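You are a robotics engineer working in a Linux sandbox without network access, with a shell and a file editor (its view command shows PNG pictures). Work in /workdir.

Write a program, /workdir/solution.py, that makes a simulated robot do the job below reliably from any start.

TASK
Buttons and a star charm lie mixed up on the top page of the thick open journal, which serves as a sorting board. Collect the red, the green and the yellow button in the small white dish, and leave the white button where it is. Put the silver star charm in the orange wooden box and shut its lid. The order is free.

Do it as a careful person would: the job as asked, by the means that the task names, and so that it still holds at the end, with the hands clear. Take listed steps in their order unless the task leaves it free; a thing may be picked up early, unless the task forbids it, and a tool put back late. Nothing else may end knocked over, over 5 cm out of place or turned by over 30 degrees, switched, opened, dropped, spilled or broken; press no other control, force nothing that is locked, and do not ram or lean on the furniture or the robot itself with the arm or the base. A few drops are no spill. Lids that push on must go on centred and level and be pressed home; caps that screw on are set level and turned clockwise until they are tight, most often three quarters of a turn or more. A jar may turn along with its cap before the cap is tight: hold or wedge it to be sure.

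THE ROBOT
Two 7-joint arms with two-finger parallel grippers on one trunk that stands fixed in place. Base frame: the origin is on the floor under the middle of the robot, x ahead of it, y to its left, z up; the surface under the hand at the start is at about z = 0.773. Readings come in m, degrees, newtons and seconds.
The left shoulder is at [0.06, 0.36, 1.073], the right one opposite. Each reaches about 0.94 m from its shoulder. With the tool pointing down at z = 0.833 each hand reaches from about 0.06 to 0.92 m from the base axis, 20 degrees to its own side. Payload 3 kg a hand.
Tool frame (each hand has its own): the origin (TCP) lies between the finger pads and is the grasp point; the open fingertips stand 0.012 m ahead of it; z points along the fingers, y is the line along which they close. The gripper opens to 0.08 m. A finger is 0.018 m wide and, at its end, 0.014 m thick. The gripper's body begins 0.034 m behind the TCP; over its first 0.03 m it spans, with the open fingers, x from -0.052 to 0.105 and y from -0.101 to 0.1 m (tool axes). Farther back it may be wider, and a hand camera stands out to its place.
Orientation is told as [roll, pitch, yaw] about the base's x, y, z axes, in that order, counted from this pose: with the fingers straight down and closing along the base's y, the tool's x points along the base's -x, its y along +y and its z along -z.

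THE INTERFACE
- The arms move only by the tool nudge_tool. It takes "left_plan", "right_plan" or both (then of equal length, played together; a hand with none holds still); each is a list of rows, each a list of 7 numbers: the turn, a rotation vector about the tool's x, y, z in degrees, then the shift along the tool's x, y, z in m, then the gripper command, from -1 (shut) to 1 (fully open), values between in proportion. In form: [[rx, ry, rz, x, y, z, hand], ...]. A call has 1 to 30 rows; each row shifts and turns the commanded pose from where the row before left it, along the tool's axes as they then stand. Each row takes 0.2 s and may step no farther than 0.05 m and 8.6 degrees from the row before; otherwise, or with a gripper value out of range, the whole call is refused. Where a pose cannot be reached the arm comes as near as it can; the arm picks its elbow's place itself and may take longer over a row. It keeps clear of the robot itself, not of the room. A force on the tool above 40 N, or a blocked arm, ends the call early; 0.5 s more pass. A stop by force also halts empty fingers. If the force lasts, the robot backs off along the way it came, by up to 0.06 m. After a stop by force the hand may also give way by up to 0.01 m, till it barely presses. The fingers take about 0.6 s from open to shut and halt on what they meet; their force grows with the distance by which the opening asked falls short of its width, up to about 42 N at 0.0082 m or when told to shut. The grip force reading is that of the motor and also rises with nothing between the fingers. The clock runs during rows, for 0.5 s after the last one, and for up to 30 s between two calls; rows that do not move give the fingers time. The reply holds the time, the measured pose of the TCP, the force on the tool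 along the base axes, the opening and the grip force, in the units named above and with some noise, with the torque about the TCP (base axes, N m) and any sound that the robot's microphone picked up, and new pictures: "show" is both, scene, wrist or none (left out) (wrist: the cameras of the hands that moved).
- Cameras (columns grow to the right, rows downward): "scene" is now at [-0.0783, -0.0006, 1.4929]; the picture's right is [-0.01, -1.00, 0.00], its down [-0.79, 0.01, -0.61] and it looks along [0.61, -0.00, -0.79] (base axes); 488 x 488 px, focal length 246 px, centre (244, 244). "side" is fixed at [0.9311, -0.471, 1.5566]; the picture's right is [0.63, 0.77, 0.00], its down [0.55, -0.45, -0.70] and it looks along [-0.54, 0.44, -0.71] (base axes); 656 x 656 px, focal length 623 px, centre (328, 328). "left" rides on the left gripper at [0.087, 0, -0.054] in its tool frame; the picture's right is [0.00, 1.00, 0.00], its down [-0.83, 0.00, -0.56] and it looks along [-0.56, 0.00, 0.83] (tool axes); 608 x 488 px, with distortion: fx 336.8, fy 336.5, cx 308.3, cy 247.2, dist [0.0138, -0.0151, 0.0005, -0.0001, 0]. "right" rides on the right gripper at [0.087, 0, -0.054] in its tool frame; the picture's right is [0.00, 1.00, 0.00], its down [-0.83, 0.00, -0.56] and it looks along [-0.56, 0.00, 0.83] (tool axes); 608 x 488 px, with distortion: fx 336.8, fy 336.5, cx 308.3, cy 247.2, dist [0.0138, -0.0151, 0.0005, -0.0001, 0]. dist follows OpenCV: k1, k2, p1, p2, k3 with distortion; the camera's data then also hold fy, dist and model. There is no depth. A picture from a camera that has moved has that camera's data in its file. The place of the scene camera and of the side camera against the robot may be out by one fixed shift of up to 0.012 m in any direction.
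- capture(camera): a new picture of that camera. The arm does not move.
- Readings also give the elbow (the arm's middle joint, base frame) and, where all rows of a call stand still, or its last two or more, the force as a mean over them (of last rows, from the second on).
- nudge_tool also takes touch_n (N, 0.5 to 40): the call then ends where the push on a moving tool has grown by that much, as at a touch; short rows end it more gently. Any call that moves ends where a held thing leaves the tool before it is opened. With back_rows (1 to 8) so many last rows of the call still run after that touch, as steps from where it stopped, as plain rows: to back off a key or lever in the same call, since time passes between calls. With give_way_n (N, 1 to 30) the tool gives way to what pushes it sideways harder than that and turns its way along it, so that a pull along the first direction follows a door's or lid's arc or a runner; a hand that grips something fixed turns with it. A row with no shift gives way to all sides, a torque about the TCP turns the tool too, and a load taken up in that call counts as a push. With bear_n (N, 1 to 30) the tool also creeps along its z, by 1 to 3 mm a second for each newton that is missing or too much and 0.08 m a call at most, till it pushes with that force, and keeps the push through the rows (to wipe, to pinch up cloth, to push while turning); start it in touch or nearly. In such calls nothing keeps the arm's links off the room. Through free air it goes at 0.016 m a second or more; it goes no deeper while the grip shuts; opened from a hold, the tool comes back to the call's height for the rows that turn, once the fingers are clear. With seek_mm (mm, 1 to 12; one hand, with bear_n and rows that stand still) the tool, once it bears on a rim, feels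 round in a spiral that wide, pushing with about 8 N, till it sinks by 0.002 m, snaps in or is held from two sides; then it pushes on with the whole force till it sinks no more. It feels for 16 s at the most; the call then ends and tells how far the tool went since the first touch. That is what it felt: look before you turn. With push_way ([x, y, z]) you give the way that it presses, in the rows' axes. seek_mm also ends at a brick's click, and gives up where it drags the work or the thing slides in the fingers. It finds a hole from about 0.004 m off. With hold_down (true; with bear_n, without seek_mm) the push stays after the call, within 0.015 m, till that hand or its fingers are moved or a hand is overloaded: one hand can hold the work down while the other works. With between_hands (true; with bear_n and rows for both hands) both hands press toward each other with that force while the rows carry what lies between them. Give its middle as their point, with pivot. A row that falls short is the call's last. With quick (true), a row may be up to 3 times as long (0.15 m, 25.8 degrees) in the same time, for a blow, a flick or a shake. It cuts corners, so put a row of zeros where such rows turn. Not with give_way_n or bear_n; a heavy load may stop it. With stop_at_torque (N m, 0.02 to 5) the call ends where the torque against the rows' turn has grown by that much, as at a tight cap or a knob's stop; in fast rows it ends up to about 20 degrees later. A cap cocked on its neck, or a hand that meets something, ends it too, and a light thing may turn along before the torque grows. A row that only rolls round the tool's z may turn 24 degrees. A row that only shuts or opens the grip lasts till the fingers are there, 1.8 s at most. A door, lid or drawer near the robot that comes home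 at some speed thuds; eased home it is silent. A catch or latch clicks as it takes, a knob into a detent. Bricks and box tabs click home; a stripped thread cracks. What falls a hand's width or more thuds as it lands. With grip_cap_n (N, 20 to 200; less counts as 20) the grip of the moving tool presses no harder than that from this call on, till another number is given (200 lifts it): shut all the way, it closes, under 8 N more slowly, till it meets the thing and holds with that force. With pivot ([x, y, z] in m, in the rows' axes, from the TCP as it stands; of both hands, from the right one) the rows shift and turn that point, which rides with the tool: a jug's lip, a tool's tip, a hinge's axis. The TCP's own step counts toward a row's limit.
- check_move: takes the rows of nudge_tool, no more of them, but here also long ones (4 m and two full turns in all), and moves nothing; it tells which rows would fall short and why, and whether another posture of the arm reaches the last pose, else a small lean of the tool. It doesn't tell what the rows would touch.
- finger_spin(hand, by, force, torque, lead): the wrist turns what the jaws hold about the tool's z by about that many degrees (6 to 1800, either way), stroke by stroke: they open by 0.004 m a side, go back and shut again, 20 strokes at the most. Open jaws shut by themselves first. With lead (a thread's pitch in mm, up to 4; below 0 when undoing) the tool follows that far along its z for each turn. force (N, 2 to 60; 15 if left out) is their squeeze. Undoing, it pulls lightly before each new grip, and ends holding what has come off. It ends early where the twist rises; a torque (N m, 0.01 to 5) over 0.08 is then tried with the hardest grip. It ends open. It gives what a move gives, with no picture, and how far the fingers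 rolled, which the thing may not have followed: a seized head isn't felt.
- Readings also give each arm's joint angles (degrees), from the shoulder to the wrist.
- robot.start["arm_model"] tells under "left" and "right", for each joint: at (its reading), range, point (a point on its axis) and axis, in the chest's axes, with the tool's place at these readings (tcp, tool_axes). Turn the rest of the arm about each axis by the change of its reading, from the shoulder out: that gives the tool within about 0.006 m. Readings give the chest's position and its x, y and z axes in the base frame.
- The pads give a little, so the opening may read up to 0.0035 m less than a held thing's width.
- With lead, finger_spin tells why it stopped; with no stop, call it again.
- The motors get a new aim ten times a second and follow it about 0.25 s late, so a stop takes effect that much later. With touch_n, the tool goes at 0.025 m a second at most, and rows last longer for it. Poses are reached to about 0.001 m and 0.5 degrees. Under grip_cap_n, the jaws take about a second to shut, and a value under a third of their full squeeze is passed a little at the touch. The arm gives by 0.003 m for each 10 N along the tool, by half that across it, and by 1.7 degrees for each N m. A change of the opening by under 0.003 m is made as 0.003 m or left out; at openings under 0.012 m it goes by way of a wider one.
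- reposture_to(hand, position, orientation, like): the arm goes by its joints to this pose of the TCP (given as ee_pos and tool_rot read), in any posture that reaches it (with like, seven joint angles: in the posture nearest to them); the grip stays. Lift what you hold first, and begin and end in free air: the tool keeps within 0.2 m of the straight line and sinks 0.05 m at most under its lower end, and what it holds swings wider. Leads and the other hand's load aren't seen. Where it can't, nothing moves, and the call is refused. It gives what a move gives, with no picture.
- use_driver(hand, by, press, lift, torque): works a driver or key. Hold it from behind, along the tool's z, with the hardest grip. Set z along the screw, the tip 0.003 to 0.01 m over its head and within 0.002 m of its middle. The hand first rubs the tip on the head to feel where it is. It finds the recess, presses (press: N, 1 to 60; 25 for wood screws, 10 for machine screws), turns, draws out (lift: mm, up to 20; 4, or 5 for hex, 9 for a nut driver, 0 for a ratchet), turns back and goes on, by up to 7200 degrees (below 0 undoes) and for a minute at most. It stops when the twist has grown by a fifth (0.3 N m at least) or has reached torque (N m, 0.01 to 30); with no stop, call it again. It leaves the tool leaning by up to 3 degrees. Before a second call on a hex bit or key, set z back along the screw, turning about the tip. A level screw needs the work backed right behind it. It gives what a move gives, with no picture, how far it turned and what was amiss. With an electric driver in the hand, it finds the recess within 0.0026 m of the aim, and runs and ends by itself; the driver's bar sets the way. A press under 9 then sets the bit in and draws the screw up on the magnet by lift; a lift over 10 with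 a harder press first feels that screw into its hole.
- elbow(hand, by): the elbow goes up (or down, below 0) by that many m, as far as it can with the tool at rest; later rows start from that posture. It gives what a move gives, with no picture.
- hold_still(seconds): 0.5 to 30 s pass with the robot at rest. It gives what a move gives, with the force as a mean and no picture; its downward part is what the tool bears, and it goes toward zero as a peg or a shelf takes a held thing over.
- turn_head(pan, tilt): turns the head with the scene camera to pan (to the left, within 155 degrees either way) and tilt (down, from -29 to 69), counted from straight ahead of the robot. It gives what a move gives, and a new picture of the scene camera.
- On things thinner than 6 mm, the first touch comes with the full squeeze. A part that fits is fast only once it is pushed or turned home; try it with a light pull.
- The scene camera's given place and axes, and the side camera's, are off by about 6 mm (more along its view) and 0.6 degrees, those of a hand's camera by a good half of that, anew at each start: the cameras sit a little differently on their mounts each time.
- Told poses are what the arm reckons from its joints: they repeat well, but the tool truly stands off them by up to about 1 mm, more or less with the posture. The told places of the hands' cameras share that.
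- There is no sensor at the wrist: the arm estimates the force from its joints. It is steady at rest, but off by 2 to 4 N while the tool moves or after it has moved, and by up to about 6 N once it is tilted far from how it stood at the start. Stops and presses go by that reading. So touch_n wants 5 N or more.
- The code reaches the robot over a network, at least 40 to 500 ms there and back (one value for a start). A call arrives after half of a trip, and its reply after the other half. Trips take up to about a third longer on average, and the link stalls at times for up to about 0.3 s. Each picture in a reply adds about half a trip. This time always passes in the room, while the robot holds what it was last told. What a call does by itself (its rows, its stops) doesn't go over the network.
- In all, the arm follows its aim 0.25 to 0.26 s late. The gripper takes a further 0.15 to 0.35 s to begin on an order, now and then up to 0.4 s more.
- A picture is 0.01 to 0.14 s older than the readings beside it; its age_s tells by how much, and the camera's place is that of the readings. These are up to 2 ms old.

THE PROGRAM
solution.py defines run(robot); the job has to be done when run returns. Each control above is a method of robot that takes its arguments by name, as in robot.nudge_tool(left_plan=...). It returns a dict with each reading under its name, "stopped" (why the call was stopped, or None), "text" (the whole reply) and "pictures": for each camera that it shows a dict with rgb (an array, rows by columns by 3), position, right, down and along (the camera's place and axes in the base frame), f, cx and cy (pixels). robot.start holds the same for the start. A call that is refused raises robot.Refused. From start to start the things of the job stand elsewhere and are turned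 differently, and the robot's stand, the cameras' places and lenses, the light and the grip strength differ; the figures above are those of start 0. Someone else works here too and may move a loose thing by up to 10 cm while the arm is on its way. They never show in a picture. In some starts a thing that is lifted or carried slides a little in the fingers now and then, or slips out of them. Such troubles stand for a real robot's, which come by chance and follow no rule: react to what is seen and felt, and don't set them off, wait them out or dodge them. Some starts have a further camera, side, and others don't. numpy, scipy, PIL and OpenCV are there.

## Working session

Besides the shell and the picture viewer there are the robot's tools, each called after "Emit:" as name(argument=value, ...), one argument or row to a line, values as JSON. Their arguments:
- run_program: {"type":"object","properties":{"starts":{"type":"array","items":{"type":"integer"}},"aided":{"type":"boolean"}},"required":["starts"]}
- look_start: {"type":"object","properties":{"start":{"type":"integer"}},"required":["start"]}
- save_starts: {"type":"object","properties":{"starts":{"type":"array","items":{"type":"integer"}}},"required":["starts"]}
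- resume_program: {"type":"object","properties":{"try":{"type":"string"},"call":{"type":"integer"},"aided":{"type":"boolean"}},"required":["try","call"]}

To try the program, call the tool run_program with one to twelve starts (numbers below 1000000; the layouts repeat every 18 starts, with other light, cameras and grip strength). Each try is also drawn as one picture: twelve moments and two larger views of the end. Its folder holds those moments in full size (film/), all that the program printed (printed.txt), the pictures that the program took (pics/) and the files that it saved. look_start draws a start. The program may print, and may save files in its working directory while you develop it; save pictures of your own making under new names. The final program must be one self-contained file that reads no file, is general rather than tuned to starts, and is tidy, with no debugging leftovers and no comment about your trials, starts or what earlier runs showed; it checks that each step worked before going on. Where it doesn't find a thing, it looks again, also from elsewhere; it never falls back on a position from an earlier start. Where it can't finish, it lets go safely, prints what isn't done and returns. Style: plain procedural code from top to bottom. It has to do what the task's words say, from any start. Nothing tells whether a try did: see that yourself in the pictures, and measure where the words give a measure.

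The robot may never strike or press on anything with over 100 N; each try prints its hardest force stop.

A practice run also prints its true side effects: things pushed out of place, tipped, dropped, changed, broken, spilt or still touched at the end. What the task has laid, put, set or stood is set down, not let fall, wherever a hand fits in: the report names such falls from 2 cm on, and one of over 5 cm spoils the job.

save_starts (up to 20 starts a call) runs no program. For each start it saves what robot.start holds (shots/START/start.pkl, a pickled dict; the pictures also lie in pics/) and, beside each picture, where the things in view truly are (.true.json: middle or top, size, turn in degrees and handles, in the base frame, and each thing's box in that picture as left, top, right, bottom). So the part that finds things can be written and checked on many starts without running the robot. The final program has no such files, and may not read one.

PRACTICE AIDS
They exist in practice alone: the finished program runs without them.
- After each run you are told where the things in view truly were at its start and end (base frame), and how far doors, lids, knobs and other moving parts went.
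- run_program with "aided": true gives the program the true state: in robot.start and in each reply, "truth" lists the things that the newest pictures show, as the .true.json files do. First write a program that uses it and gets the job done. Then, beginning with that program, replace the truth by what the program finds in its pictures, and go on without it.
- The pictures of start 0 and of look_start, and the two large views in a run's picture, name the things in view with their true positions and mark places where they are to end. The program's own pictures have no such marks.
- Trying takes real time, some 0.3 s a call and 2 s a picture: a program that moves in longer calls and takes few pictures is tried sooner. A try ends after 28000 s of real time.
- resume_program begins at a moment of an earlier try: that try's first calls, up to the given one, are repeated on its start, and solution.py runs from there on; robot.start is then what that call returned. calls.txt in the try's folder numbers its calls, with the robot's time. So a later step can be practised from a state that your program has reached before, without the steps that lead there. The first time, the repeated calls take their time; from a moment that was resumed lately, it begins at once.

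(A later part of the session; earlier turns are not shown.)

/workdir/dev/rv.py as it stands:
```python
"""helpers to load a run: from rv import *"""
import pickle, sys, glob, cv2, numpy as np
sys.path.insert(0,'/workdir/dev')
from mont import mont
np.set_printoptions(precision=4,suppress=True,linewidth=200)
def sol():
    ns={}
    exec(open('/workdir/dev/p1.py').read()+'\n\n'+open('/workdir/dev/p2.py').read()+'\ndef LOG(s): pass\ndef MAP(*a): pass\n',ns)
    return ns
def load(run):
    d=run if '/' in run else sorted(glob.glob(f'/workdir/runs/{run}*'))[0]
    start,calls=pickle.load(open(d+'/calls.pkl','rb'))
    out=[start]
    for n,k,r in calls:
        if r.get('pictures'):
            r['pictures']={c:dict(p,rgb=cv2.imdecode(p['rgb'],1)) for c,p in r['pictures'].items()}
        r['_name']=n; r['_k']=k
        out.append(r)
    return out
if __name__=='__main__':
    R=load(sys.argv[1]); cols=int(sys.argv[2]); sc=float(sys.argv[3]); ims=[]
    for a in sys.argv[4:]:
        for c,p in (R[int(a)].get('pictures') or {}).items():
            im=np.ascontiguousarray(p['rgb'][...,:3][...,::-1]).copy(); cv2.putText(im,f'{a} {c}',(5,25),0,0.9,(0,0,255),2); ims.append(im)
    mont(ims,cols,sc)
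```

```bash
cd /workdir; wc -l dev/p1.py dev/p2.py; cat dev/build.sh; cat dev/p2.py | sed -n 1,420p
```

```text
  591 dev/p1.py
  855 dev/p2.py
 1446 total
#!/bin/bash
cd /workdir
if [ "$1" = final ]; then
  (sed '/^DEBUG = None/d' dev/p1.py; cat dev/p2.py) | grep -v -E '^\s*(LOG\(|if DEBUG is not None)' | cat -s | python3 -c "
import sys,re
s=sys.stdin.read()
s=re.sub(r'\n+(def |# -----)',r'\n\n\n\1',s)
s=re.sub(r'(\n#[^\n]*)\n\n\ndef ',r'\1\n\ndef ',s)
sys.stdout.write(s)" > solution.py
else
  cat dev/p1.py <(echo; echo) dev/p2.py dev/wrap.py $2 > solution.py
fi
python3 -c "import ast;ast.parse(open('/workdir/solution.py').read())"
def find(view, thing):
    """Poses of "star", "dish", "box" or the button of a colour."""
    if thing in COLOURS:
        return find_buttons(view, thing)
    return {"star": find_stars, "dish": find_dishes, "box": find_boxes}[thing](view)


def at_level(view, pose, z):
    """The pose slid along the line of sight to a level that is known better."""
    ray = pose[:3] - view["pos"]
    return np.r_[view["pos"] + ray * (z - view["pos"][2]) / ray[2], pose[3:]]


def buttons_in_dish(view, dish):
    """Colour and place of each button that shows in the dish."""
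    grid = np.mgrid[-0.042:0.042:0.001, -0.042:0.042:0.001].reshape(2, -1).T
    grid = grid[np.linalg.norm(grid, axis=1) < 0.042]
    points = dish[:3] + np.c_[grid, np.full(len(grid), DISH_FLOOR + BUTTON_HEIGHT)]
    pixels = project(view, points)
    hsv, free = sample(view["hsv"], np.round(pixels)), is_free(view, pixels)
    patches = {colour: points[colour_mask(hsv, colour, 0.6) & free] for colour in BUTTONS}
    return {colour: patch.mean(0) for colour, patch in patches.items() if len(patch) > 50}


def triangulate(sightings):
    """The point nearest to the lines of sight of (pose, view) pairs; None if they hardly cross."""
    normal, total = np.zeros((3, 3)), np.zeros(3)
    for pose, view in sightings:
        ray = pose[:3] - view["pos"]
        sideways = np.eye(3) - np.outer(ray, ray) / (ray @ ray)
        normal, total = normal + sideways, total + sideways @ view["pos"]
    return np.linalg.solve(normal, total) if np.linalg.eigvalsh(normal)[0] > 0.006 else None


def ground_levels(views, points):
    """For a grid of places, the level near the table's at which the views show the same pattern.

    Where there is none, the ground counts as high; where it is out of sight, as low.
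    """
    def local(image):
        return cv2.GaussianBlur(image, (0, 0), 2.0)

    grey = [cv2.GaussianBlur(view["log"].mean(2), (0, 0), 0.9) for view in views]
    sights = [cv2.erode(is_free(view, project(view, points)).astype(np.uint8), np.ones((13, 13), np.uint8))
              for view in views]
    sweep, matches = TABLE_Z + np.arange(-0.008, 0.026, 0.002), []
    for z in sweep:
        seen = [cv2.remap(image, project(view, points * [1, 1, 0] + UP * z).astype(np.float32), None, cv2.INTER_LINEAR)
                for view, image in zip(views, grey)]
        first, *others = [image - local(image) for image in seen]
        alike = [2 * local(first * other) / (local(first * first + other * other) + 0.004 ** 2) for other in others]
        matches.append(np.where(sights[0] & np.array(sights[1:]), alike, 1).min(0))
    return median_filter(np.where(np.max(matches, 0) > 0.5, sweep[np.argmax(matches, 0)], TABLE_Z + PILE_HEIGHT), 7)


def in_box(box, view, pose):
    """Whether a thing seen in this view lies on the floor of the box."""
    ahead, along, _ = box_axes(box) @ (at_level(view, pose, box[2] + BOX_FLOOR)[:3] - box[:3])
    return abs(ahead) < BOX_DEPTH / 2 - 0.008 and abs(along) < BOX_LENGTH / 2 - 0.008


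# ---------------------------------------------------------------- the arms
# A hand's posture: place of the TCP, yaw, and lean (a level vector, in degrees, toward which the fingers point).

def orientation(yaw, lean):
    turn = Rotation.from_rotvec(np.cross(lean, UP), degrees=True) * Rotation.from_euler("z", yaw, degrees=True)
    return turn.as_matrix() @ TOOL_DOWN


def pitched(yaw, pitch):
    """The lean that raises the camera's side of the hand and keeps both fingertips equally high."""
    return -pitch * heading(yaw)


def describe_arm(start, hand):
    """What the planning needs to know about an arm and its camera."""
    model = start["arm_model"][hand]
    shoulder, elbow, wrist = (np.array(model["point"][k]) for k in (1, 3, 5))
    fingers = np.array(model["axis"][6]) * np.sign(np.dot(model["axis"][6], model["tcp"] - wrist))
    length = (model["tcp"] - wrist) @ fingers
    error, score = mount_error(start, hand)
    return {
        "shoulder": start["chest position"] + shoulder @ np.array(start["chest axes"]),
        "span": np.linalg.norm(elbow - shoulder) + np.linalg.norm(wrist - elbow),
        "hand_length": length,
        "wrist_offset": np.linalg.norm(model["tcp"] - wrist - length * fingers),
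        "yaw_per_roll": -np.sign(np.dot(model["axis"][6], fingers)),
        "roll_range": np.array(model["range"][6]),
        "opening": start[hand + "_gripper_width"],
        "error": error,
        "error_score": score,
        "gains": white_balance(start["pictures"][hand]),
    }


def bearing(arm, point):
    return direction(arm["shoulder"], point)


def yaw_range(arm, point):
    low, high = np.sort(arm["yaw_per_roll"] * arm["roll_range"]) + bearing(arm, point)
    return low + 10, high - 10


def nearest_yaw(arm, point, wanted):
    """The yaw within the wrist's range that comes nearest to the wanted direction."""
    low, high = yaw_range(arm, point)
    return float(np.clip((low + high) / 2 + wrap(wanted - (low + high) / 2), low, high))


def stretch(arm, point, lean):
    """How far the wrist would be from the shoulder, less the arm's span."""
    fingers = orientation(0, lean)[:, 2]
    out = heading(bearing(arm, point))
    out = out - fingers * (out @ fingers)
    wrist = point - arm["hand_length"] * fingers - arm["wrist_offset"] * out / np.linalg.norm(out)
    return np.linalg.norm(wrist - arm["shoulder"]) - arm["span"]


def posture(state, hand):
    arm, reading = state["arms"][hand], state["reading"]
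    position, axes = tool_pose(reading, hand)
    level = axes[:, 2] * [1, 1, 0]
    size = np.linalg.norm(level)
    lean = level * math.degrees(math.asin(min(size, 1.0))) / max(size, 1e-9)
    turn = TOOL_DOWN @ orientation(0, lean).T @ axes @ TOOL_DOWN
    about = bearing(arm, position) + arm["yaw_per_roll"] * reading[hand + "_joint angles"][6]
    return position, about + wrap(math.degrees(math.atan2(turn[1, 0], turn[0, 0])) - about), lean


def move(state, hand, stops, step=0.04, look=False, **options):
    """Go through the stops (place, yaw, lean, opening) in straight lines. False if the robot stopped early."""
    arm = state["arms"][hand]
    last = posture(state, hand) + (stops[0][3],)
    position, axes = tool_pose(state["reading"], hand)
    rows = []
    for stop in stops:
        turn = abs(stop[1] - last[1]) + np.linalg.norm(stop[2] - last[2])
        count = max(1, math.ceil(np.linalg.norm(stop[0] - last[0]) / step), math.ceil(turn / 7.5))
        for k in range(1, count + 1):
            place, yaw, lean, opening = (a + (b - a) * k / count for a, b in zip(last, stop))
            aimed = orientation(yaw, lean)
            rows.append([*Rotation.from_matrix(axes.T @ aimed).as_rotvec(degrees=True),
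                         *(axes.T @ (place - position)), np.clip(2 * opening / FULL_OPENING - 1, -1, 1)])
            position, axes = place, aimed
        last = stop
    if look:
        rows += [[0.0] * 6 + rows[-1][6:]] * 2
    rows = np.array(rows).tolist()
    for first in range(0, len(rows), 30):
        plan = {hand + "_plan": rows[first:first + 30]}
        if look and first + 30 >= len(rows):
            plan["show"] = "wrist"
        state["reading"] = state["robot"].nudge_tool(**plan, **options)
        arm["opening"] = last[3]
        if state["reading"]["stopped"]:
            return False
    return True


def with_picture(state, hand):
    """The last reading, with a picture from the hand's camera."""
    if hand not in (state["reading"].get("pictures") or {}):
        state["reading"] = {**state["reading"], **state["robot"].capture(camera=hand)}
    return state["reading"]


def view_of(state, hand):
    """The hand camera's view from where it is now."""
    arm = state["arms"][hand]
    return hand_view(with_picture(state, hand), hand, arm["error"], arm["gains"])


def set_opening(state, hand, opening):
    state["arms"][hand]["opening"] = opening
    row = [0.0] * 6 + [2 * opening / FULL_OPENING - 1]
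    state["reading"] = state["robot"].nudge_tool(**{hand + "_plan": [row]})


def holds(state, hand):
    """Whether the shut fingers have a button or the star between them."""
    return state["arms"][hand]["opening"] == 0 and 0.010 < state["reading"][hand + "_gripper_width"] < 0.027


def clear_height(state):
    """The lowest z of the TCP at which the hand passes over the journal and the box."""
    if state["lid_shut"]:
        return TABLE_Z + PILE_HEIGHT + FINGERTIP + 0.015
    return TABLE_Z + BOX_HEIGHT + BOX_DEPTH + FINGERTIP + 0.02


def drawn_back(place, lean, by):
    """The place from which the hand comes down by so much along its fingers."""
    fingers = orientation(0, lean)[:, 2]
    return place + fingers * by / fingers[2]


def travel(state, hand, place, yaw, lean=LEVEL, opening=None, look=False):
    """Go to a posture: up first and down last, unless it is close by. False if something was in the way."""
    now, now_yaw, now_lean = posture(state, hand)
    clear, held = clear_height(state), state["arms"][hand]["opening"]
    goal = (place, yaw, lean, held if opening is None else opening)
    up, over = drawn_back(now, now_lean, max(clear - now[2], 0)), drawn_back(place, lean, max(clear - place[2], 0))
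    stops = []
    if apart(up, over) > 0.025 or abs(yaw - now_yaw) + np.linalg.norm(lean - now_lean) > 12:
        stops = [(up, now_yaw, now_lean, held)] * int(now[2] < clear) + [(over, *goal[1:])]
    if place[2] >= clear:
        return move(state, hand, stops or [goal], look=look)
    if stops and not move(state, hand, stops):
        return False
    return move(state, hand, [goal], step=0.005, look=look, touch_n=10)


def draw_back(state, hand, by, opening):
    """Rise along the fingers, at first slowly, so that nothing that they pressed on springs back."""
    place, yaw, lean = posture(state, hand)
    heights = [height for height in (0.002, 0.004, 0.007, 0.011, 0.017) if height < by] + [by]
    move(state, hand, [(drawn_back(place, lean, height), yaw, lean, opening) for height in heights], step=0.02)


def feel_down(state, hand, place, yaw, lean=LEVEL, look=False):
    """Go slowly to the place; True if something was touched on the way."""
    stop = (place, yaw, lean, state["arms"][hand]["opening"])
    return not move(state, hand, [stop], step=0.003, look=look, touch_n=6)


def park(state, hand):
    """Take the hand out of the way, to its own side."""
    shoulder = state["arms"][hand]["shoulder"]
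    place = shoulder + [0.30, math.copysign(0.12, shoulder[1]), 0.0]
    now, yaw, lean = posture(state, hand)
    if np.linalg.norm(now - place) > 0.03:
        opening = state["arms"][hand]["opening"]
        up = np.r_[now[:2], max(now[2], HIGH_Z)]
        move(state, hand, [(up, yaw, lean, opening), (place, 0.0, LEVEL, opening)])


def use(state, hand):
    """Make room for this hand."""
    park(state, "left" if hand == "right" else "right")
    state["hand"] = hand
    return hand


def nearer_hand(state, *points):
    """The hand that is at work, unless the other one reaches these points clearly better."""
    def cost(hand):
        far = max(apart(state["arms"][hand]["shoulder"], point) for point in points)
        return max(far, 0.72) + 0.1 * far + 0.04 * (hand != state["hand"])
    return min(HANDS, key=cost)


# ---------------------------------------------------------------- looking

def survey(state):
    """Look over the table with both hands, and note the dish, the box and the buttons."""
    views = [view_of(state, hand) for hand in HANDS]
    for hand in HANDS:
        arm = state["arms"][hand]
        place = np.array([0.42, math.copysign(0.22, arm["shoulder"][1]), TABLE_Z + 0.36])
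        move(state, hand, [(place, 0.0, -14 * heading(0), FULL_OPENING)], look=True)
        error, score = mount_error(with_picture(state, hand), hand)
        if score > arm["error_score"]:
            arm.update(error=error, error_score=score)
        views.append(view_of(state, hand))
    for thing in ("dish", "box") + BUTTONS:
        seen = [(np.linalg.norm(pose[:3] - view["pos"]), pose) for view in views for pose in find(view, thing)[:1]]
        if seen:
            state["places"][thing] = min(seen, key=lambda item: item[0])[1]
    buttons = [state["places"][colour] for colour in BUTTONS if colour in state["places"]]
    if buttons:
        state["page"] = np.median(buttons, 0)


def look_from_above(state, hand, point, wanted_yaw=None, z=HIGH_Z, pitch=0):
    """A view with the hand over the point, or as near as the arm comes."""
    arm = state["arms"][hand]
    place = np.r_[point[:2], z]
    while stretch(arm, place, pitched(wanted_yaw or 0, pitch)) > -0.02:
        place -= 0.01 * heading(bearing(arm, place))
    if wanted_yaw is None and apart(place, point) > 0.03:
        wanted_yaw = bearing(arm, place)
    yaw = posture(state, hand)[1]
    yaw = np.clip(yaw, *yaw_range(arm, place)) if wanted_yaw is None else nearest_yaw(arm, place, wanted_yaw)
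    travel(state, hand, place, yaw, pitched(yaw, pitch), None if holds(state, hand) else OPENING, look=True)
    return view_of(state, hand)


def spot(state, view, thing):
    """The thing's pose in this view, or None. Of several, the one nearest to where it was."""
    known = state["places"].get(thing)
    poses = find(view, thing)
    if thing == "star" and not poses and known is not None and len(known) == 4:
        # A faint outline will do where it has the place and the turn that the star was seen to have.
        poses = [pose for pose in find_stars(view, STAR_MAYBE)
                 if apart(pose, known) < 0.015 and abs(wrap(pose[3] - known[3], 72)) < 5]
    if thing == "star" and any(glares(view, pose) for pose in poses):
        # The box holds stars of other metals.
        boxes = find_boxes(view) or [state["places"]["box"]]
        poses = [pose for pose in poses if not (glares(view, pose) and in_box(boxes[0], view, pose))]
    LOG(f"spot {thing} {poses[:2]} {[round(float(s), 2) for s, _ in view.get('stars', [])[:3]]}")
    if not poses:
        return None
    pose = poses[0] if known is None else min(poses, key=lambda pose: apart(pose, known))
    state["places"][thing] = at_level(view, pose, max(pose[2], TABLE_Z))
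    return state["places"][thing]


def follow_hunch(state, hand, view):
    """The star shows well only from some sides: go round what might be it. Gives pose and view."""
    for hunch in find_stars(view, STAR_MAYBE)[:2]:
        if any(apart(hunch, other) < 0.02 for other in state["hunches"]):
            continue
        state["hunches"].append(hunch)
        first = posture(state, hand)[1]
        # Away from the page, tall things may stand.
        z = max(clear_height(state), hunch[2] + 0.09) if apart(hunch, state["page"]) < 0.2 else HIGH_Z
        for turn in (-100, 100):
            view = look_from_above(state, hand, hunch, first + turn, z)
            pose = spot(state, view, "star")
            if pose is not None:
                return pose, view
            if not any(apart(other, hunch) < 0.03 for other in find_stars(view, STAR_MAYBE)):
                break
    return None, view


def expected_place(state, thing):
    """Where the thing was last seen, or else the page."""
    return state["places"].get(thing, state["page"])[:3]


def search(state, thing, hand=None):
    """Look for the thing where it was, back along the way it was carried, round there, then all over the table.

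    A hand that carries something does the looking itself. Gives pose and view.
    """
    near, state["hunches"] = expected_place(state, thing), []
    looks = [(near, None)]
    for point in state["trails"].get(thing, []):
        yaw = direction(point, state["page"])
        looks.append((point + 0.03 * heading(yaw), yaw))
    looks += [(near - back * heading(yaw), yaw) for back, yaw in ((0.1, 0), (0.04, 180), (0.05, 90), (0.05, -90))]
    grid = corners((0.30, 0.48, 0.66), (-0.48, -0.24, 0.0, 0.24, 0.48), (TABLE_Z,))
    looks += [(point, 0) for point in sorted(grid, key=lambda point: apart(point + 0.05 * heading(0), near))]
    for point, yaw in looks:
        looker = hand or nearer_hand(state, point)
        if hand and (apart(state["arms"][hand]["shoulder"], point) > 0.85 or not holds(state, hand)):
            continue
        view = look_from_above(state, use(state, looker), np.maximum(point[:2], [0.26, -1]), yaw)
        pose = spot(state, view, thing)
        if pose is None and thing == "star":
            pose, view = follow_hunch(state, looker, view)
        LOG(f"search {thing} {pose}")
        if pose is not None:
            state["trails"].pop(thing, None)
            return pose, view
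    return None, None


# ---------------------------------------------------------------- picking up

def grasp_place(thing, pose, yaw, pitch):
    """The TCP's place when the fingertips rest on the surface on both sides of the thing.

    Leaning fingertips stand on one corner, and a thin thing has to lie close to that corner.
    """
    axes, side = orientation(yaw, pitched(yaw, pitch)), math.copysign(1, pitch)
    low_corner = axes @ [-0.009 * side, 0, FINGERTIP]
    steep, least = (12, 0.0013) if thing == "star" else (16, 0.004)
    return pose[:3] - low_corner + side * heading(yaw) * np.interp(abs(pitch), (0, steep), (0.009, least))


def look_round(state, hand, thing, pose, view):
    """Look at a thing from three places. Gives pose, view, whether its level could be measured, and the views."""
    yaw = nearest_yaw(state["arms"][hand], pose, direction(pose, state["page"]))
    place = pose[:3] - orientation(yaw, pitched(yaw, 12)) @ CAMERA_PLACE
    views = [look_from_above(state, hand, place, yaw, pitch=12)]
    place = posture(state, hand)[0]
    views += [look_from_above(state, hand, place - 0.05 * heading(yaw + turn), yaw, pitch=12) for turn in (35, -35)]
    sightings = [(spot(state, other, thing), other) for other in views] + [(pose, view)]
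    sightings = [(seen, other) for seen, other in sightings if seen is not None]
    point = triangulate(sightings)
    (pose, view), measured = sightings[0], point is not None and lies_low(point, 0.008)
    measured = measured and all(apart(at_level(other, seen, point[2]), point) < 0.004 for seen, other in sightings)
    LOG(f"ground level {0 if point is None else point[2]:.4f} n {len(sightings)} {measured} {point} {[round(s[0][2], 4) for s in sightings]}")
    if measured:
        pose = at_level(view, pose, point[2])
    state["places"][thing] = pose
    return pose, view, measured, views


def ground_round(state, pose, views):
    """A function that gives the ground's z near a thing, where that is higher than the thing lies."""
    cell, half = 0.002, 80
    grid = np.mgrid[-half:half + 1, -half:half + 1] * cell
    levels = np.zeros(grid[0].shape)
    if views and pose[2] < TABLE_Z + 0.03:
        levels = ground_levels(views, pose[:3] + np.stack([grid[0], grid[1], levels], -1))
    solids = []
    if "dish" in state["places"]:
        solids += [circle_edges(state["places"]["dish"] + UP * z, radius)[:, 0]
                   for z, radius in ((DISH_HEIGHT, DISH_RADIUS), (DISH_FLOOR, 0.8 * DISH_RADIUS))]
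    if "box" in state["places"]:
        solids += list(box_parts(state["places"]["box"]))
    for solid in solids:
        fill_hull(levels, (solid - pose[:3])[:, 1::-1] / cell + half, solid[:, 2].max() + 0.003)
    levels[levels < pose[2] + 0.007] = 0
    LOG(MAP(levels, views, pose))
    return lambda points: sample(levels, np.round((points - pose[:3])[:, 1::-1] / cell + half))


def obstruction(ground, thing, pose, yaw, pitch, opening=OPENING):
    """How much the ground is in the way of the fingers, the hand's body and the camera's line of sight."""
    lean = pitched(yaw, pitch)
    place, axes = grasp_place(thing, pose, yaw, pitch), orientation(yaw, lean)
    sections = ((0.009, 0.014, FINGERTIP), (0.011, 0.020, -0.01), (0.012, 0.024, -0.02), (0.013, 0.028, -0.03))
    fingers = np.concatenate([corners((-wide, 0, wide), side * (opening / 2 + np.array([0, 0.007, thick])), (z,))
                              for wide, thick, z in sections for side in (1, -1)])
    body = corners(np.linspace(-0.052, 0.105, 14), np.linspace(-0.1, 0.1, 17), (-0.034,))
```

```bash
cd /workdir; sed -n 420,860p dev/p2.py
```

```text
    body = corners(np.linspace(-0.052, 0.105, 14), np.linspace(-0.1, 0.1, 17), (-0.034,))
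    sight = np.linspace(pose[:3], drawn_back(place, lean, 0.03) + axes @ CAMERA_PLACE, 20)[3:]
    total = 0.0
    for weight, points in ((1.5, place + fingers @ axes.T), (1.0, place + body @ axes.T), (0.1, sight)):
        depth = np.clip((ground(points) - points[:, 2] - 0.001) / 0.012, 0, 1)
        total += weight * math.sqrt(np.mean(depth ** 2))
    return total


def clutter(view, pose, yaw):
    """How much the ground under the two fingers differs from the ground right round the thing."""
    ring = project(view, circle_edges(pose[:3], 0.017)[:, 0])
    ground = np.median(sample(view["log"], ring), 0)
    worst = 0.0
    for side in (1, -1):
        foot = corners(np.linspace(-0.011, 0.011, 8), side * np.linspace(0.017, 0.036, 8), (0.002,))
        pixels = project(view, pose[:3] + foot @ np.array([heading(yaw), heading(yaw + 90), UP]))
        change = sample(view["log"], pixels) - ground
        differs = np.linalg.norm(change - 0.7 * change.mean(1, keepdims=True), axis=1)
        worst = max(worst, np.mean(np.minimum(differs / 0.2, 1) * is_free(view, pixels)))
    return worst


def star_misfit(pose, yaw):
    """The star is held with one point against one pad and the two opposite points against the other."""
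    return wrap(pose[3] + 90 - yaw, 36)


def reaches(arm, pose, yaw, pitch):
    return stretch(arm, pose[:3] + UP * FINGERTIP, pitched(yaw, pitch)) < -0.013


def misses_at(state, pose):
    """Yaw and pitch of the grasps that have failed at this place."""
    return [(yaw, pitch) for place, yaw, pitch in state["misses"] if apart(pose, place) < 0.018]


def choose_grasp(state, hand, thing, pose, view, ground):
    """Yaw and pitch that reach the thing, with room for the hand and little turning; or None."""
    arm = state["arms"][hand]
    low, high = yaw_range(arm, pose)
    now = posture(state, hand)[1]
    first, step = (now + star_misfit(pose, now), 36) if thing == "star" else (now, 9)
    misses, options = misses_at(state, pose), []
    for yaw in np.arange(low + (first - low) % step, high, step):
        turning = abs(yaw - now) / 200 + 4 * clutter(view, pose, yaw)
        for pitch in range(-18, 31, 3):
            if reaches(arm, pose, yaw, pitch):
                failed = sum(int(abs(wrap(yaw - y, 180)) < 25) + (abs(wrap(yaw - y)) < 25 and abs(pitch - p) < 9)
                             for y, p in misses)
                cost = turning + abs(pitch) / 10 + 12 * obstruction(ground, thing, pose, yaw, pitch) + 1.5 * failed
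                options.append((cost, yaw, pitch))
    LOG(f"grasp {np.array(min(options, default=0))} {obstruction(ground, thing, pose, *min(options)[1:]) if options else 0:.3f}")
    return min(options)[1:] if options else None


def hemmed_in(state, hand, thing, pose, view, ground):
    """Whether a fallen thing lies too close to something for the fingers, and has not been raked from there yet."""
    if pose[2] > TABLE_Z + 0.025 or any(apart(pose, place) < 0.008 for place in state["raked"]):
        return False
    grasp = choose_grasp(state, hand, thing, pose, view, ground)
    return grasp is not None and obstruction(ground, thing, pose, *grasp) + 0.16 * len(misses_at(state, pose)) > 0.3


def rake_out(state, hand, thing, pose, ground):
    """Drag the thing into the open, under the tips of the shut fingers."""
    arm, top, pitch = state["arms"][hand], pose[:3] + UP * STAR_HEIGHT, 24
    state["raked"].append(pose)
    options = [(obstruction(ground, thing, top, yaw, pitch, 0.0)
                + obstruction(ground, thing, pose[:3] + RAKE_STROKE * heading(yaw), yaw, pitch), yaw)
               for yaw in np.arange(*yaw_range(arm, pose), 10) if reaches(arm, pose, yaw, pitch)]
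    LOG(f"rake {np.array(min(options, default=0))}")
    if not options:
        return
    yaw = min(options)[1]
    place, lean = grasp_place(thing, top, yaw, pitch), pitched(yaw, pitch)
    if (travel(state, hand, drawn_back(place, lean, 0.01), yaw, lean, 0.0)
            and feel_down(state, hand, drawn_back(place, lean, -0.008), yaw, lean)
            and posture(state, hand)[0][2] < place[2] + 0.008):
        end = posture(state, hand)[0] + RAKE_STROKE * heading(yaw)
        down = orientation(yaw, lean).T @ -UP
        move(state, hand, [(end, yaw, lean, 0.0)], step=0.004, bear_n=5, push_way=down.tolist())
    draw_back(state, hand, 0.025, 0.0)


def close_in(state, hand, thing, pose, view):
    """Bring the open fingers just over the thing, looking at each step. Gives pose, view, yaw and pitch."""
    measured, views = False, []
    if thing in state["carried"] or pose[2] < TABLE_Z + 0.045 or misses_at(state, pose):
        pose, view, measured, views = look_round(state, hand, thing, pose, view)
    ground, first, height = ground_round(state, pose, views), pose, 0.075
    if measured and hemmed_in(state, hand, thing, pose, view, ground):
        rake_out(state, hand, thing, pose, ground)
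        return None
    for _ in range(6):
        grasp = choose_grasp(state, hand, thing, pose, view, ground)
        if grasp is None:
            return None
        yaw, pitch = grasp
        lean = pitched(yaw, pitch)
        place = drawn_back(grasp_place(thing, pose, yaw, pitch), lean, height)
        arrived = travel(state, hand, place, yaw, lean, OPENING, look=True)
        closer = view_of(state, hand)
        seen = spot(state, closer, thing)
        if not arrived or seen is None and not measured:
            state["misses"].append((pose, yaw, pitch))
            return None
        steady = True     # a thing whose level was measured may be hidden or hard to see from here
        if seen is not None:
            level = at_level(closer, seen, pose[2])
            steady = apart(level, pose) < 0.012 and (measured or abs(seen[2] - pose[2]) < 0.02)
            pose, view = level if measured else seen, closer
        if np.linalg.norm(pose[:3] - first[:3]) > 0.04:
            return None
        if steady and height < 0.05:
            return pose, view, yaw + star_misfit(pose, yaw) if thing == "star" else yaw, pitch
        height = 0.03 if steady else 0.075
    return None


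def between_fingers(view, thing, pose):
    """The thing's pose as seen with the fingertips down beside it, or None."""
    if thing == "star":
        seen = fit_star(view, pose)[0]
        return seen if star_score(view, seen) > 0.4 else None
    return next((seen for seen in find_buttons(view, thing) if apart(seen, pose) < 0.03), None)


def pick_up(state, hand, thing, pose, view):
    """Take the thing from where it lies. True if it is in the fingers."""
    closed_in = close_in(state, hand, thing, pose, view)
    if closed_in is None:
        return False
    pose, view, yaw, pitch = closed_in
    lean, tolerance = pitched(yaw, pitch), 0.0012 if thing == "star" and pitch else 0.002
    state["misses"].append((pose, yaw, pitch))
    for _ in range(3):
        place = grasp_place(thing, pose, yaw, pitch)
        if not travel(state, hand, drawn_back(place, lean, 0.01), yaw, lean):
            return False
        touched = feel_down(state, hand, drawn_back(place, lean, -0.012), yaw, lean, look=True)
        rise = posture(state, hand)[0][2] - place[2]
        if not touched or rise > 0.007:
            return False
        pose = at_level(view, pose, pose[2] + rise)
        low_view = view_of(state, hand)
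        seen = between_fingers(low_view, thing, pose)
        if seen is not None:
            pose, view = at_level(low_view, seen, pose[2]), low_view
        off = grasp_place(thing, pose, yaw, pitch) - posture(state, hand)[0]
        LOG(f"touch {thing} rise {rise*1e3:.1f} seen {seen is not None} off {off @ heading(yaw)*1e3:.1f} {off @ heading(yaw + 90)*1e3:.1f} yaw {yaw:.0f} pitch {pitch} pose {pose.round(4)}")
        if abs(off @ heading(yaw)) < tolerance and abs(off @ heading(yaw + 90)) < 0.004:
            break
        draw_back(state, hand, 0.008, OPENING)
    else:
        return False
    set_opening(state, hand, 0.0)
    if holds(state, hand):
        draw_back(state, hand, 0.025, 0.0)
    LOG(f"grip {state['reading'][hand + '_gripper_width']}")
    if not holds(state, hand):
        return False
    state["misses"].pop()
    return True


# ---------------------------------------------------------------- putting down

def let_go(state, hand):
    """Open just enough to free what is held, and rise straight up."""
    opening = state["reading"][hand + "_gripper_width"] + 0.008
    set_opening(state, hand, opening)
    place, yaw, lean = posture(state, hand)
    move(state, hand, [(place + UP * 0.03, yaw, lean, opening)], step=0.015)


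def hover_over(state, hand, thing, z, yaw_for):
    """With something in the fingers, come to rest over the dish or the box. Gives its pose and the view."""
    arm = state["arms"][hand]
    for _ in range(6):
        before = state["places"][thing]
        yaw = yaw_for(before)
        if stretch(arm, np.r_[before[:2], TABLE_Z + FINGERTIP], LEVEL) > -0.003:
            break
        travel(state, hand, np.r_[before[:2], z], yaw, look=True)
        if not holds(state, hand):
            break
        view = view_of(state, hand)
        pose = spot(state, view, thing)
        if pose is None:
            pose, view = search(state, thing, hand)
        if pose is None:
            break
        if apart(pose, before) < 0.025 and abs(yaw_for(pose) - yaw) < 15:
            return pose, view
    return None, None


def put_in_dish(state, hand):
    """Set the held button down on a free part of the dish's floor."""
    arm = state["arms"][hand]
    for _ in range(3):
        dish, view = hover_over(state, hand, "dish", clear_height(state),
                                lambda pose: np.clip(posture(state, hand)[1], *yaw_range(arm, pose)))
        if dish is None:
            return False
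        others, now, options = buttons_in_dish(view, dish).values(), posture(state, hand)[1], []
        for yaw in np.arange(*yaw_range(arm, dish), 10):
            for side in (1, -1):
                point = dish + side * 0.0135 * heading(yaw)
                crowding = sum(abs(apart(point, other) - 0.0245) for other in others)
                options.append((200 * crowding + abs(yaw - now) / 200, yaw, tuple(point)))
        _, yaw, point = min(options)
        place = np.array(point) + UP * (DISH_FLOOR + FINGERTIP + 0.0055)
        if travel(state, hand, place + UP * DISH_HEIGHT, yaw) and holds(state, hand):
            feel_down(state, hand, place, yaw, look=True)
        if not holds(state, hand):
            return False
        view = view_of(state, hand)
        rim = circle_edges(dish + UP * DISH_HEIGHT, 0.85 * DISH_RADIUS)[:, 0]
        pixels = project(view, rim)
        pale = np.mean(sample(view["hsv"], pixels[is_free(view, pixels)])[:, 1] < 0.28)
        LOG(f"dish {dish.round(4)} rise {(posture(state, hand)[0][2] - place[2])*1e3:.1f} pale {pale:.2f}")
        if pale > 0.7 and posture(state, hand)[0][2] < place[2] + 0.01:
            let_go(state, hand)
            return True
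        move(state, hand, [(np.r_[place[:2], clear_height(state)], yaw, LEVEL, 0.0)])
    return False


def put_in_box(state, hand):
    """Set the held star down in the box, with the hand's flat side toward the open lid."""
    arm = state["arms"][hand]
    for _ in range(3):
        box, view = hover_over(state, hand, "box", clear_height(state) + 0.01,
                               lambda pose: nearest_yaw(arm, pose, pose[3]))
        if box is None:
            return False
        yaw = nearest_yaw(arm, box, box[3])
        place = box[:3] - 0.012 * heading(box[3]) + UP * (BOX_FLOOR + FINGERTIP + 0.0045)
        if travel(state, hand, np.r_[place[:2], clear_height(state)], yaw) and holds(state, hand):
            feel_down(state, hand, place, yaw, look=True)
        if not holds(state, hand):
            return False
        view = view_of(state, hand)
        orange = colour_mask(view["hsv"], "orange", 0.8)[(box_mask(view, box) & view["free"]) > 0].mean()
        LOG(f"box {box.round(4)} yaw {yaw:.0f} rise {(posture(state, hand)[0][2] - place[2])*1e3:.1f} orange {orange:.2f}")
        if orange > 0.7 and posture(state, hand)[0][2] < place[2] + 0.012:
            let_go(state, hand)
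            return True
        move(state, hand, [(np.r_[place[:2], clear_height(state)], yaw, LEVEL, 0.0)])
    return False


def put_aside(state, hand):
    """Set down what is still held where it was picked up, or else where the hand is."""
    place, yaw, lean = posture(state, hand)
    if "picked" in state["arms"][hand]:
        place, yaw, lean = state["arms"][hand]["picked"]
        travel(state, hand, place, yaw, lean)
    feel_down(state, hand, drawn_back(place, lean, TABLE_Z + FINGERTIP - 0.005 - place[2]), yaw, lean)
    let_go(state, hand)


# ---------------------------------------------------------------- the steps of the job

def carry(state, hand, thing, pose, view, put):
    """Pick the thing up and put it down; note where to look for it afterwards."""
    if not pick_up(state, use(state, hand), thing, pose, view):
        LOG(f"pick {thing} failed")
        draw_back(state, hand, 0.03, OPENING)
        return False
    picked = state["arms"][hand]["picked"] = posture(state, hand)
    state["carried"].add(thing)
    done = put(state, hand)
    LOG(f"put {thing} {done} at {posture(state, hand)[0]}")
    if not done and holds(state, hand):
        put_aside(state, hand)
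    end = state["places"][thing] = np.r_[posture(state, hand)[0][:2], TABLE_Z]
    state["trails"][thing] = np.linspace(end, picked[0], 2 + int(apart(end, picked[0]) / 0.06))
    return done


def star_hand(state, star, box):
    """The hand that best reaches both the star and the box, and can face the lid."""
    def cost(hand):
        arm = state["arms"][hand]
        far = max(stretch(arm, np.r_[p[:2], p[2] + FINGERTIP], LEVEL) for p in (star, box))
        askew = abs(wrap(nearest_yaw(arm, box, box[3]) - box[3]))
        return askew / 10 + 100 * max(far + 0.015, 0) + apart(arm["shoulder"], box) + 0.3 * (hand != state["hand"])
    return min(HANDS, key=cost)


def star_seen_in_box(state, hand):
    """Look whether the star lies where it was set down, from two heights if need be."""
    for z in (clear_height(state), clear_height(state) + 0.05):
        box = state["places"]["box"]
        view = look_from_above(state, hand, box[:3] + 0.03 * heading(box[3]), box[3], z)
        box = spot(state, view, "box")
        if box is not None and any(apart(pose, state["places"]["star"]) < 0.016 and in_box(box, view, pose)
                                   for pose in find_stars(view)):
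            return True
    return False


def box_the_star(state):
    for _ in range(ATTEMPTS):
        if "box" not in state["places"] and search(state, "box")[0] is None:
            return
        use(state, star_hand(state, expected_place(state, "star"), state["places"]["box"]))
        star, view = search(state, "star")
        if star is None:
            return
        spot(state, view, "box")
        box = state["places"]["box"]
        hand = star_hand(state, star, box)
        if in_box(box, view, star):
            state["star_in_box"] = True
        elif carry(state, hand, "star", star, view, put_in_box):
            state["star_in_box"] = star_seen_in_box(state, hand)
        if state["star_in_box"]:
            return


def shut_lid(state):
    """Tip the lid over from behind with the shut fingers, then feel that it lies flat."""
    for _ in range(4):
        box = state["places"]["box"]
        hand = use(state, nearer_hand(state, box))
        yaw = np.clip(posture(state, hand)[1], *yaw_range(state["arms"][hand], box))
        top = box[:3] + UP * (BOX_HEIGHT + LID_THICKNESS + FINGERTIP)
        behind, over = (top + heading(box[3]) * back + UP * 0.045 for back in (BOX_DEPTH / 2 + 0.06, 0.005))
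        travel(state, hand, np.r_[behind[:2], clear_height(state)], yaw, opening=0.0, look=True)
        seen = spot(state, view_of(state, hand), "box")
        if seen is None:
            seen = search(state, "box")[0]
        LOG(f"lid box {seen} was {box}")
        if seen is None:
            return
        moved = apart(seen, box) > 0.01 or abs(wrap(seen[3] - box[3])) > 8
        if moved or not travel(state, hand, behind, yaw, opening=0.0):
            continue
        top -= 0.012 * heading(box[3])
        move(state, hand, [(over, yaw, LEVEL, 0.0), (top + UP * 0.015, yaw, LEVEL, 0.0)], step=0.005)
        touched = feel_down(state, hand, top - UP * 0.006, yaw)
        LOG(f"lid touched {touched} rise {(posture(state, hand)[0][2] - top[2])*1e3:.1f}")
        if touched and abs(posture(state, hand)[0][2] - top[2]) < 0.005:
            state["places"]["box"] = np.r_[box[:4], 0.0]
            state["lid_shut"] = True
            return


def look_into_dish(state, hand, expected):
    """The colours that lie in the dish. Glare can hide a colour, so look from other sides for expected ones."""
    inside = set()
    for turn in (0, 90, 90):
        before, yaw = state["places"]["dish"], posture(state, hand)[1] + turn
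        view = look_from_above(state, use(state, hand), before, yaw, clear_height(state) + 0.02)
        dish = spot(state, view, "dish")
        if dish is None:
            dish, view = search(state, "dish")
        if dish is None:
            break
        for colour, place in buttons_in_dish(view, dish).items():
            state["places"][colour] = place
            inside.add(colour)
        if inside >= expected:
            break
    return inside


def collect_buttons(state):
    if "dish" not in state["places"] and search(state, "dish")[0] is None:
        return
    tries = dict.fromkeys(BUTTONS, 0)
    while True:
        wanted = [colour for colour in BUTTONS if colour not in state["in_dish"] and tries[colour] < ATTEMPTS]
        if not wanted:
            return
        colour, dish = wanted[0], state["places"]["dish"]
        tries[colour] += 1
        use(state, nearer_hand(state, dish, expected_place(state, colour)))
        pose, view = search(state, colour)
        if pose is None:
            tries[colour] = ATTEMPTS
            continue
        hand = nearer_hand(state, pose, dish)
        if apart(pose, dish) < DISH_RADIUS - 0.008 or carry(state, hand, colour, pose, view, put_in_dish):
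            state["in_dish"] = look_into_dish(state, hand, state["in_dish"] | {colour})
            LOG(f"inside {state['in_dish']}")


def clear_hands(state):
    """Set down whatever is still held, and take both hands away."""
    for hand in HANDS:
        try:
            if holds(state, hand):
                put_aside(state, hand)
            park(state, hand)
        except state["robot"].Refused as reason:
            print(f"The {hand} hand could not be cleared:", reason)


def run(robot):
    state = {
        "robot": robot,
        "reading": robot.start,
        "arms": {hand: describe_arm(robot.start, hand) for hand in HANDS},
        "hand": None,             # the hand at work
        "places": {},             # where each thing was last seen
        "page": np.r_[np.mean(WORK_AREA, 1), TABLE_Z],     # the table's middle, till the buttons are seen
        "carried": set(),         # things that have left their first place
        "trails": {},             # the way back from where a thing left the fingers
        "hunches": [],            # faint stars that have been followed in this search
        "misses": [],             # grasps that failed
        "raked": [],              # places from which something has been raked
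        "star_in_box": False,
        "lid_shut": False,
        "in_dish": set(),
    }
    try:
        survey(state)
        LOG(f"survey {state['places']}")
        box_the_star(state)
        if state["star_in_box"]:
            shut_lid(state)
        collect_buttons(state)
    except robot.Refused as reason:
        print("The robot refused a call:", reason)
    clear_hands(state)
    undone = [f"the {colour} button is not in the dish" for colour in BUTTONS if colour not in state["in_dish"]]
    if not state["star_in_box"]:
        undone.append("the star is not in the box")
    if not state["lid_shut"]:
        undone.append("the lid is not shut")
    print("Not done: " + "; ".join(undone) + "." if undone else "Done.")
```

```bash
cd /workdir; sed -n 1,110p dev/p1.py; cat dev/wrap.py; cat dev/oor.py
```

```text
"""Sort three buttons into the dish, put the silver star into the box and shut the box."""
import math

import cv2
import numpy as np
from scipy.ndimage import map_coordinates, median_filter
from scipy.optimize import minimize
from scipy.spatial.transform import Rotation

# Sizes in metres, angles in degrees.
TABLE_Z = 0.76
WORK_AREA = ((0.18, 0.98), (-0.70, 0.70))
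PILE_HEIGHT = 0.07            # small things may lie up to this far above the table
BUTTON_RADIUS, BUTTON_HEIGHT = 0.0108, 0.004
STAR_RADIUS, STAR_NOTCH, STAR_HEIGHT = 0.0119, 0.0055, 0.003
DISH_RADIUS, DISH_HEIGHT, DISH_FLOOR = 0.050, 0.0255, 0.004
BOX_LENGTH, BOX_DEPTH, BOX_HEIGHT, BOX_FLOOR = 0.100, 0.070, 0.028, 0.004
LID_THICKNESS, LID_OPEN = 0.006, 110.0

# Lowest hue, highest hue and least saturation.
COLOURS = {
    "red": (-20, 12, 0.42),
    "green": (85, 150, 0.25),
    "yellow": (41, 68, 0.48),
    "orange": (15, 42, 0.61),
}

STAR_SURE, STAR_MAYBE = 0.43, 0.17     # scores

UP = np.array([0.0, 0.0, 1.0])
TOOL_DOWN = np.diag([-1.0, 1.0, -1.0])
LEVEL = np.zeros(3)           # no lean
FINGERTIP = 0.012             # how far the fingertips stand ahead of the TCP
CAMERA_PLACE = np.array([0.087, 0.0, -0.054])     # in the tool frame
FULL_OPENING = 0.08
OPENING = 0.036               # leaves room on both sides of a button or the star
RAKE_STROKE = 0.025
HIGH_Z = TABLE_Z + 0.22       # the TCP is above everything that stands on the table
HANDS = ("left", "right")
BUTTONS = ("red", "green", "yellow")
ATTEMPTS = 9


# ---------------------------------------------------------------- cameras

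def heading(degrees):
    """Level unit vector(s) in the given direction."""
    a = np.radians(degrees)
    return np.stack([np.cos(a), np.sin(a), np.zeros_like(a)], -1)


def wrap(degrees, period=360.0):
    return (degrees + period / 2) % period - period / 2


def apart(a, b):
    """Level distance between two points."""
    return math.hypot(a[0] - b[0], a[1] - b[1])


def direction(a, b):
    """The level direction from one point to another, in degrees."""
    return math.degrees(math.atan2(b[1] - a[1], b[0] - a[0]))


def in_work_area(points):
    (x0, x1), (y0, y1) = WORK_AREA
    x, y = points[..., 0], points[..., 1]
    return (x > x0) & (x < x1) & (y > y0) & (y < y1)


def tool_pose(reading, hand):
    turn = Rotation.from_euler("xyz", reading[hand + "_tool_rot"], degrees=True)
    return np.array(reading[hand + "_ee_pos"], float), turn.as_matrix() @ TOOL_DOWN


def white_balance(picture):
    """Gains that make the commonest pale colour of a picture neutral."""
    rgb = cv2.GaussianBlur(np.asarray(picture["rgb"], np.float32)[..., :3], (0, 0), 2)[::4, ::4].reshape(-1, 3)
    tint = np.log(rgb[(rgb.min(1) > 90) & (rgb.max(1) < 250)])
    tint -= tint.mean(1, keepdims=True)
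    cast = np.zeros(3)
    for radius in (0.14, 0.10, 0.07, 0.05, 0.04):
        near = np.linalg.norm(tint - cast, axis=1) < radius
        if near.sum() > 200:
            cast = np.median(tint[near], axis=0)
    return np.exp(-cast).astype(np.float32)


def make_view(picture, gains):
    """A picture with its camera model and the images that the finders work on."""
    rgb = np.asarray(picture["rgb"], np.float32)[..., :3] * gains
    hsv = cv2.cvtColor(cv2.GaussianBlur(rgb, (0, 0), 0.7) / 255, cv2.COLOR_RGB2HSV)
    hsv[..., 0] = (hsv[..., 0] + 60) % 360 - 60
    f = picture["f"]
    return {
        "log": np.log(rgb + 25),
        "tint": (rgb - rgb.mean(2, keepdims=True)) / 255,
        "hsv": hsv,
        "free": np.ones(rgb.shape[:2], np.uint8),
        "pos": np.array(picture["position"], float),
        "axes": np.array([picture["right"], picture["down"], picture["along"]], float),
        "lens": np.array([[f, 0, picture["cx"]], [0, picture.get("fy", f), picture["cy"]], [0, 0, 1]]),
        "dist": np.array(picture.get("dist", np.zeros(5)), float),
    }


def project(view, points):
    """Pixels of points given in the base frame."""
    c = (points - view["pos"]) @ view["axes"].T


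# ---- dev wrapper
import pickle as _pk, time as _time
_TR=[]; _CALLS=[]; np.set_printoptions(precision=4,suppress=True,linewidth=300)
def LOG(s): _TR.append(str(s))
_MAPS=[]
def MAP(levels,views,pose):
    if not views: return 'map -'
    g=np.mgrid[-80:81,-80:81]*.002; pts=pose[:3]+np.stack([g[0],g[1],0*g[0]],-1)
    top=cv2.remap(np.clip(np.exp(views[0]['log'])-25,0,255).astype(np.uint8),project(views[0],pts).astype(np.float32),None,1)
    _MAPS.append((levels.copy(),top,pose.copy())); _pk.dump(_MAPS,open('maps.pkl','wb')); return f'map {len(_MAPS)}'
class _R:
    def __init__(s,r): s.r=r; s.start=r.start; s.Refused=r.Refused; s.n=0
    def __getattr__(s,name):
        def f(**k):
            out=getattr(s.r,name)(**k); s.n+=1
            _CALLS.append((name,k,{a:(b if a!='pictures' else {c:dict(p,rgb=cv2.imencode('.png',p['rgb'])[1]) for c,p in (b or {}).items()}) for a,b in out.items()}))
            h='left' if 'left_plan' in k or k.get('camera')=='left' else 'right'
            snd=[l for l in out['text'].split('\n') if l.startswith('heard')]
            _TR.append(f"  [{s.n}] {name[:5]} {h} n{len(k.get(h+'_plan',[]))} t{out.get('t')} {out.get(h+'_ee_pos')} {out.get(h+'_tool_rot')} w{out.get(h+'_gripper_width')} {'PIC' if out.get('pictures') else ''} {snd or ''} {(out.get('stopped') or '')[:90]}")
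            return out
        return f
_run=run
def run(robot):
    try: _run(_R(robot))
    finally:
        open('trace.txt','w').write('\n'.join(_TR)+'\n'); _pk.dump((robot.start,_CALLS),open('calls.pkl','wb'))
from rv import *
import re,os
for d in sorted(glob.glob('/workdir/runs/0*')):
    k=int(os.path.basename(d)[:3])
    if not os.path.exists(d+'/calls.pkl') or (sys.argv[1:] and k<int(sys.argv[1])): continue
    _,C=pickle.load(open(d+'/calls.pkl','rb')); out=[]
    for i,(n,a,r) in enumerate(C):
        m=re.search(r'(left|right) hand out of reach.*\(row \d+: ([^;]*); short by ([\d.]+) m and ([\d.]+)',r['text'])
        if m:
            h=m[1]; p=r[h+'_ee_pos']; out.append(f"[{i+1}]{h[0]} r{np.hypot(p[0]-.06,abs(p[1]-(.36 if h=='left' else -.36))):.2f} z{p[2]:.2f} {m[2][-14:]} {m[3]}/{m[4]}")
        elif 'out of reach' in r['text']: out.append(f'[{i+1}]?')
    if out: print(os.path.basename(d),len(out),'; '.join(out[:3]))
```

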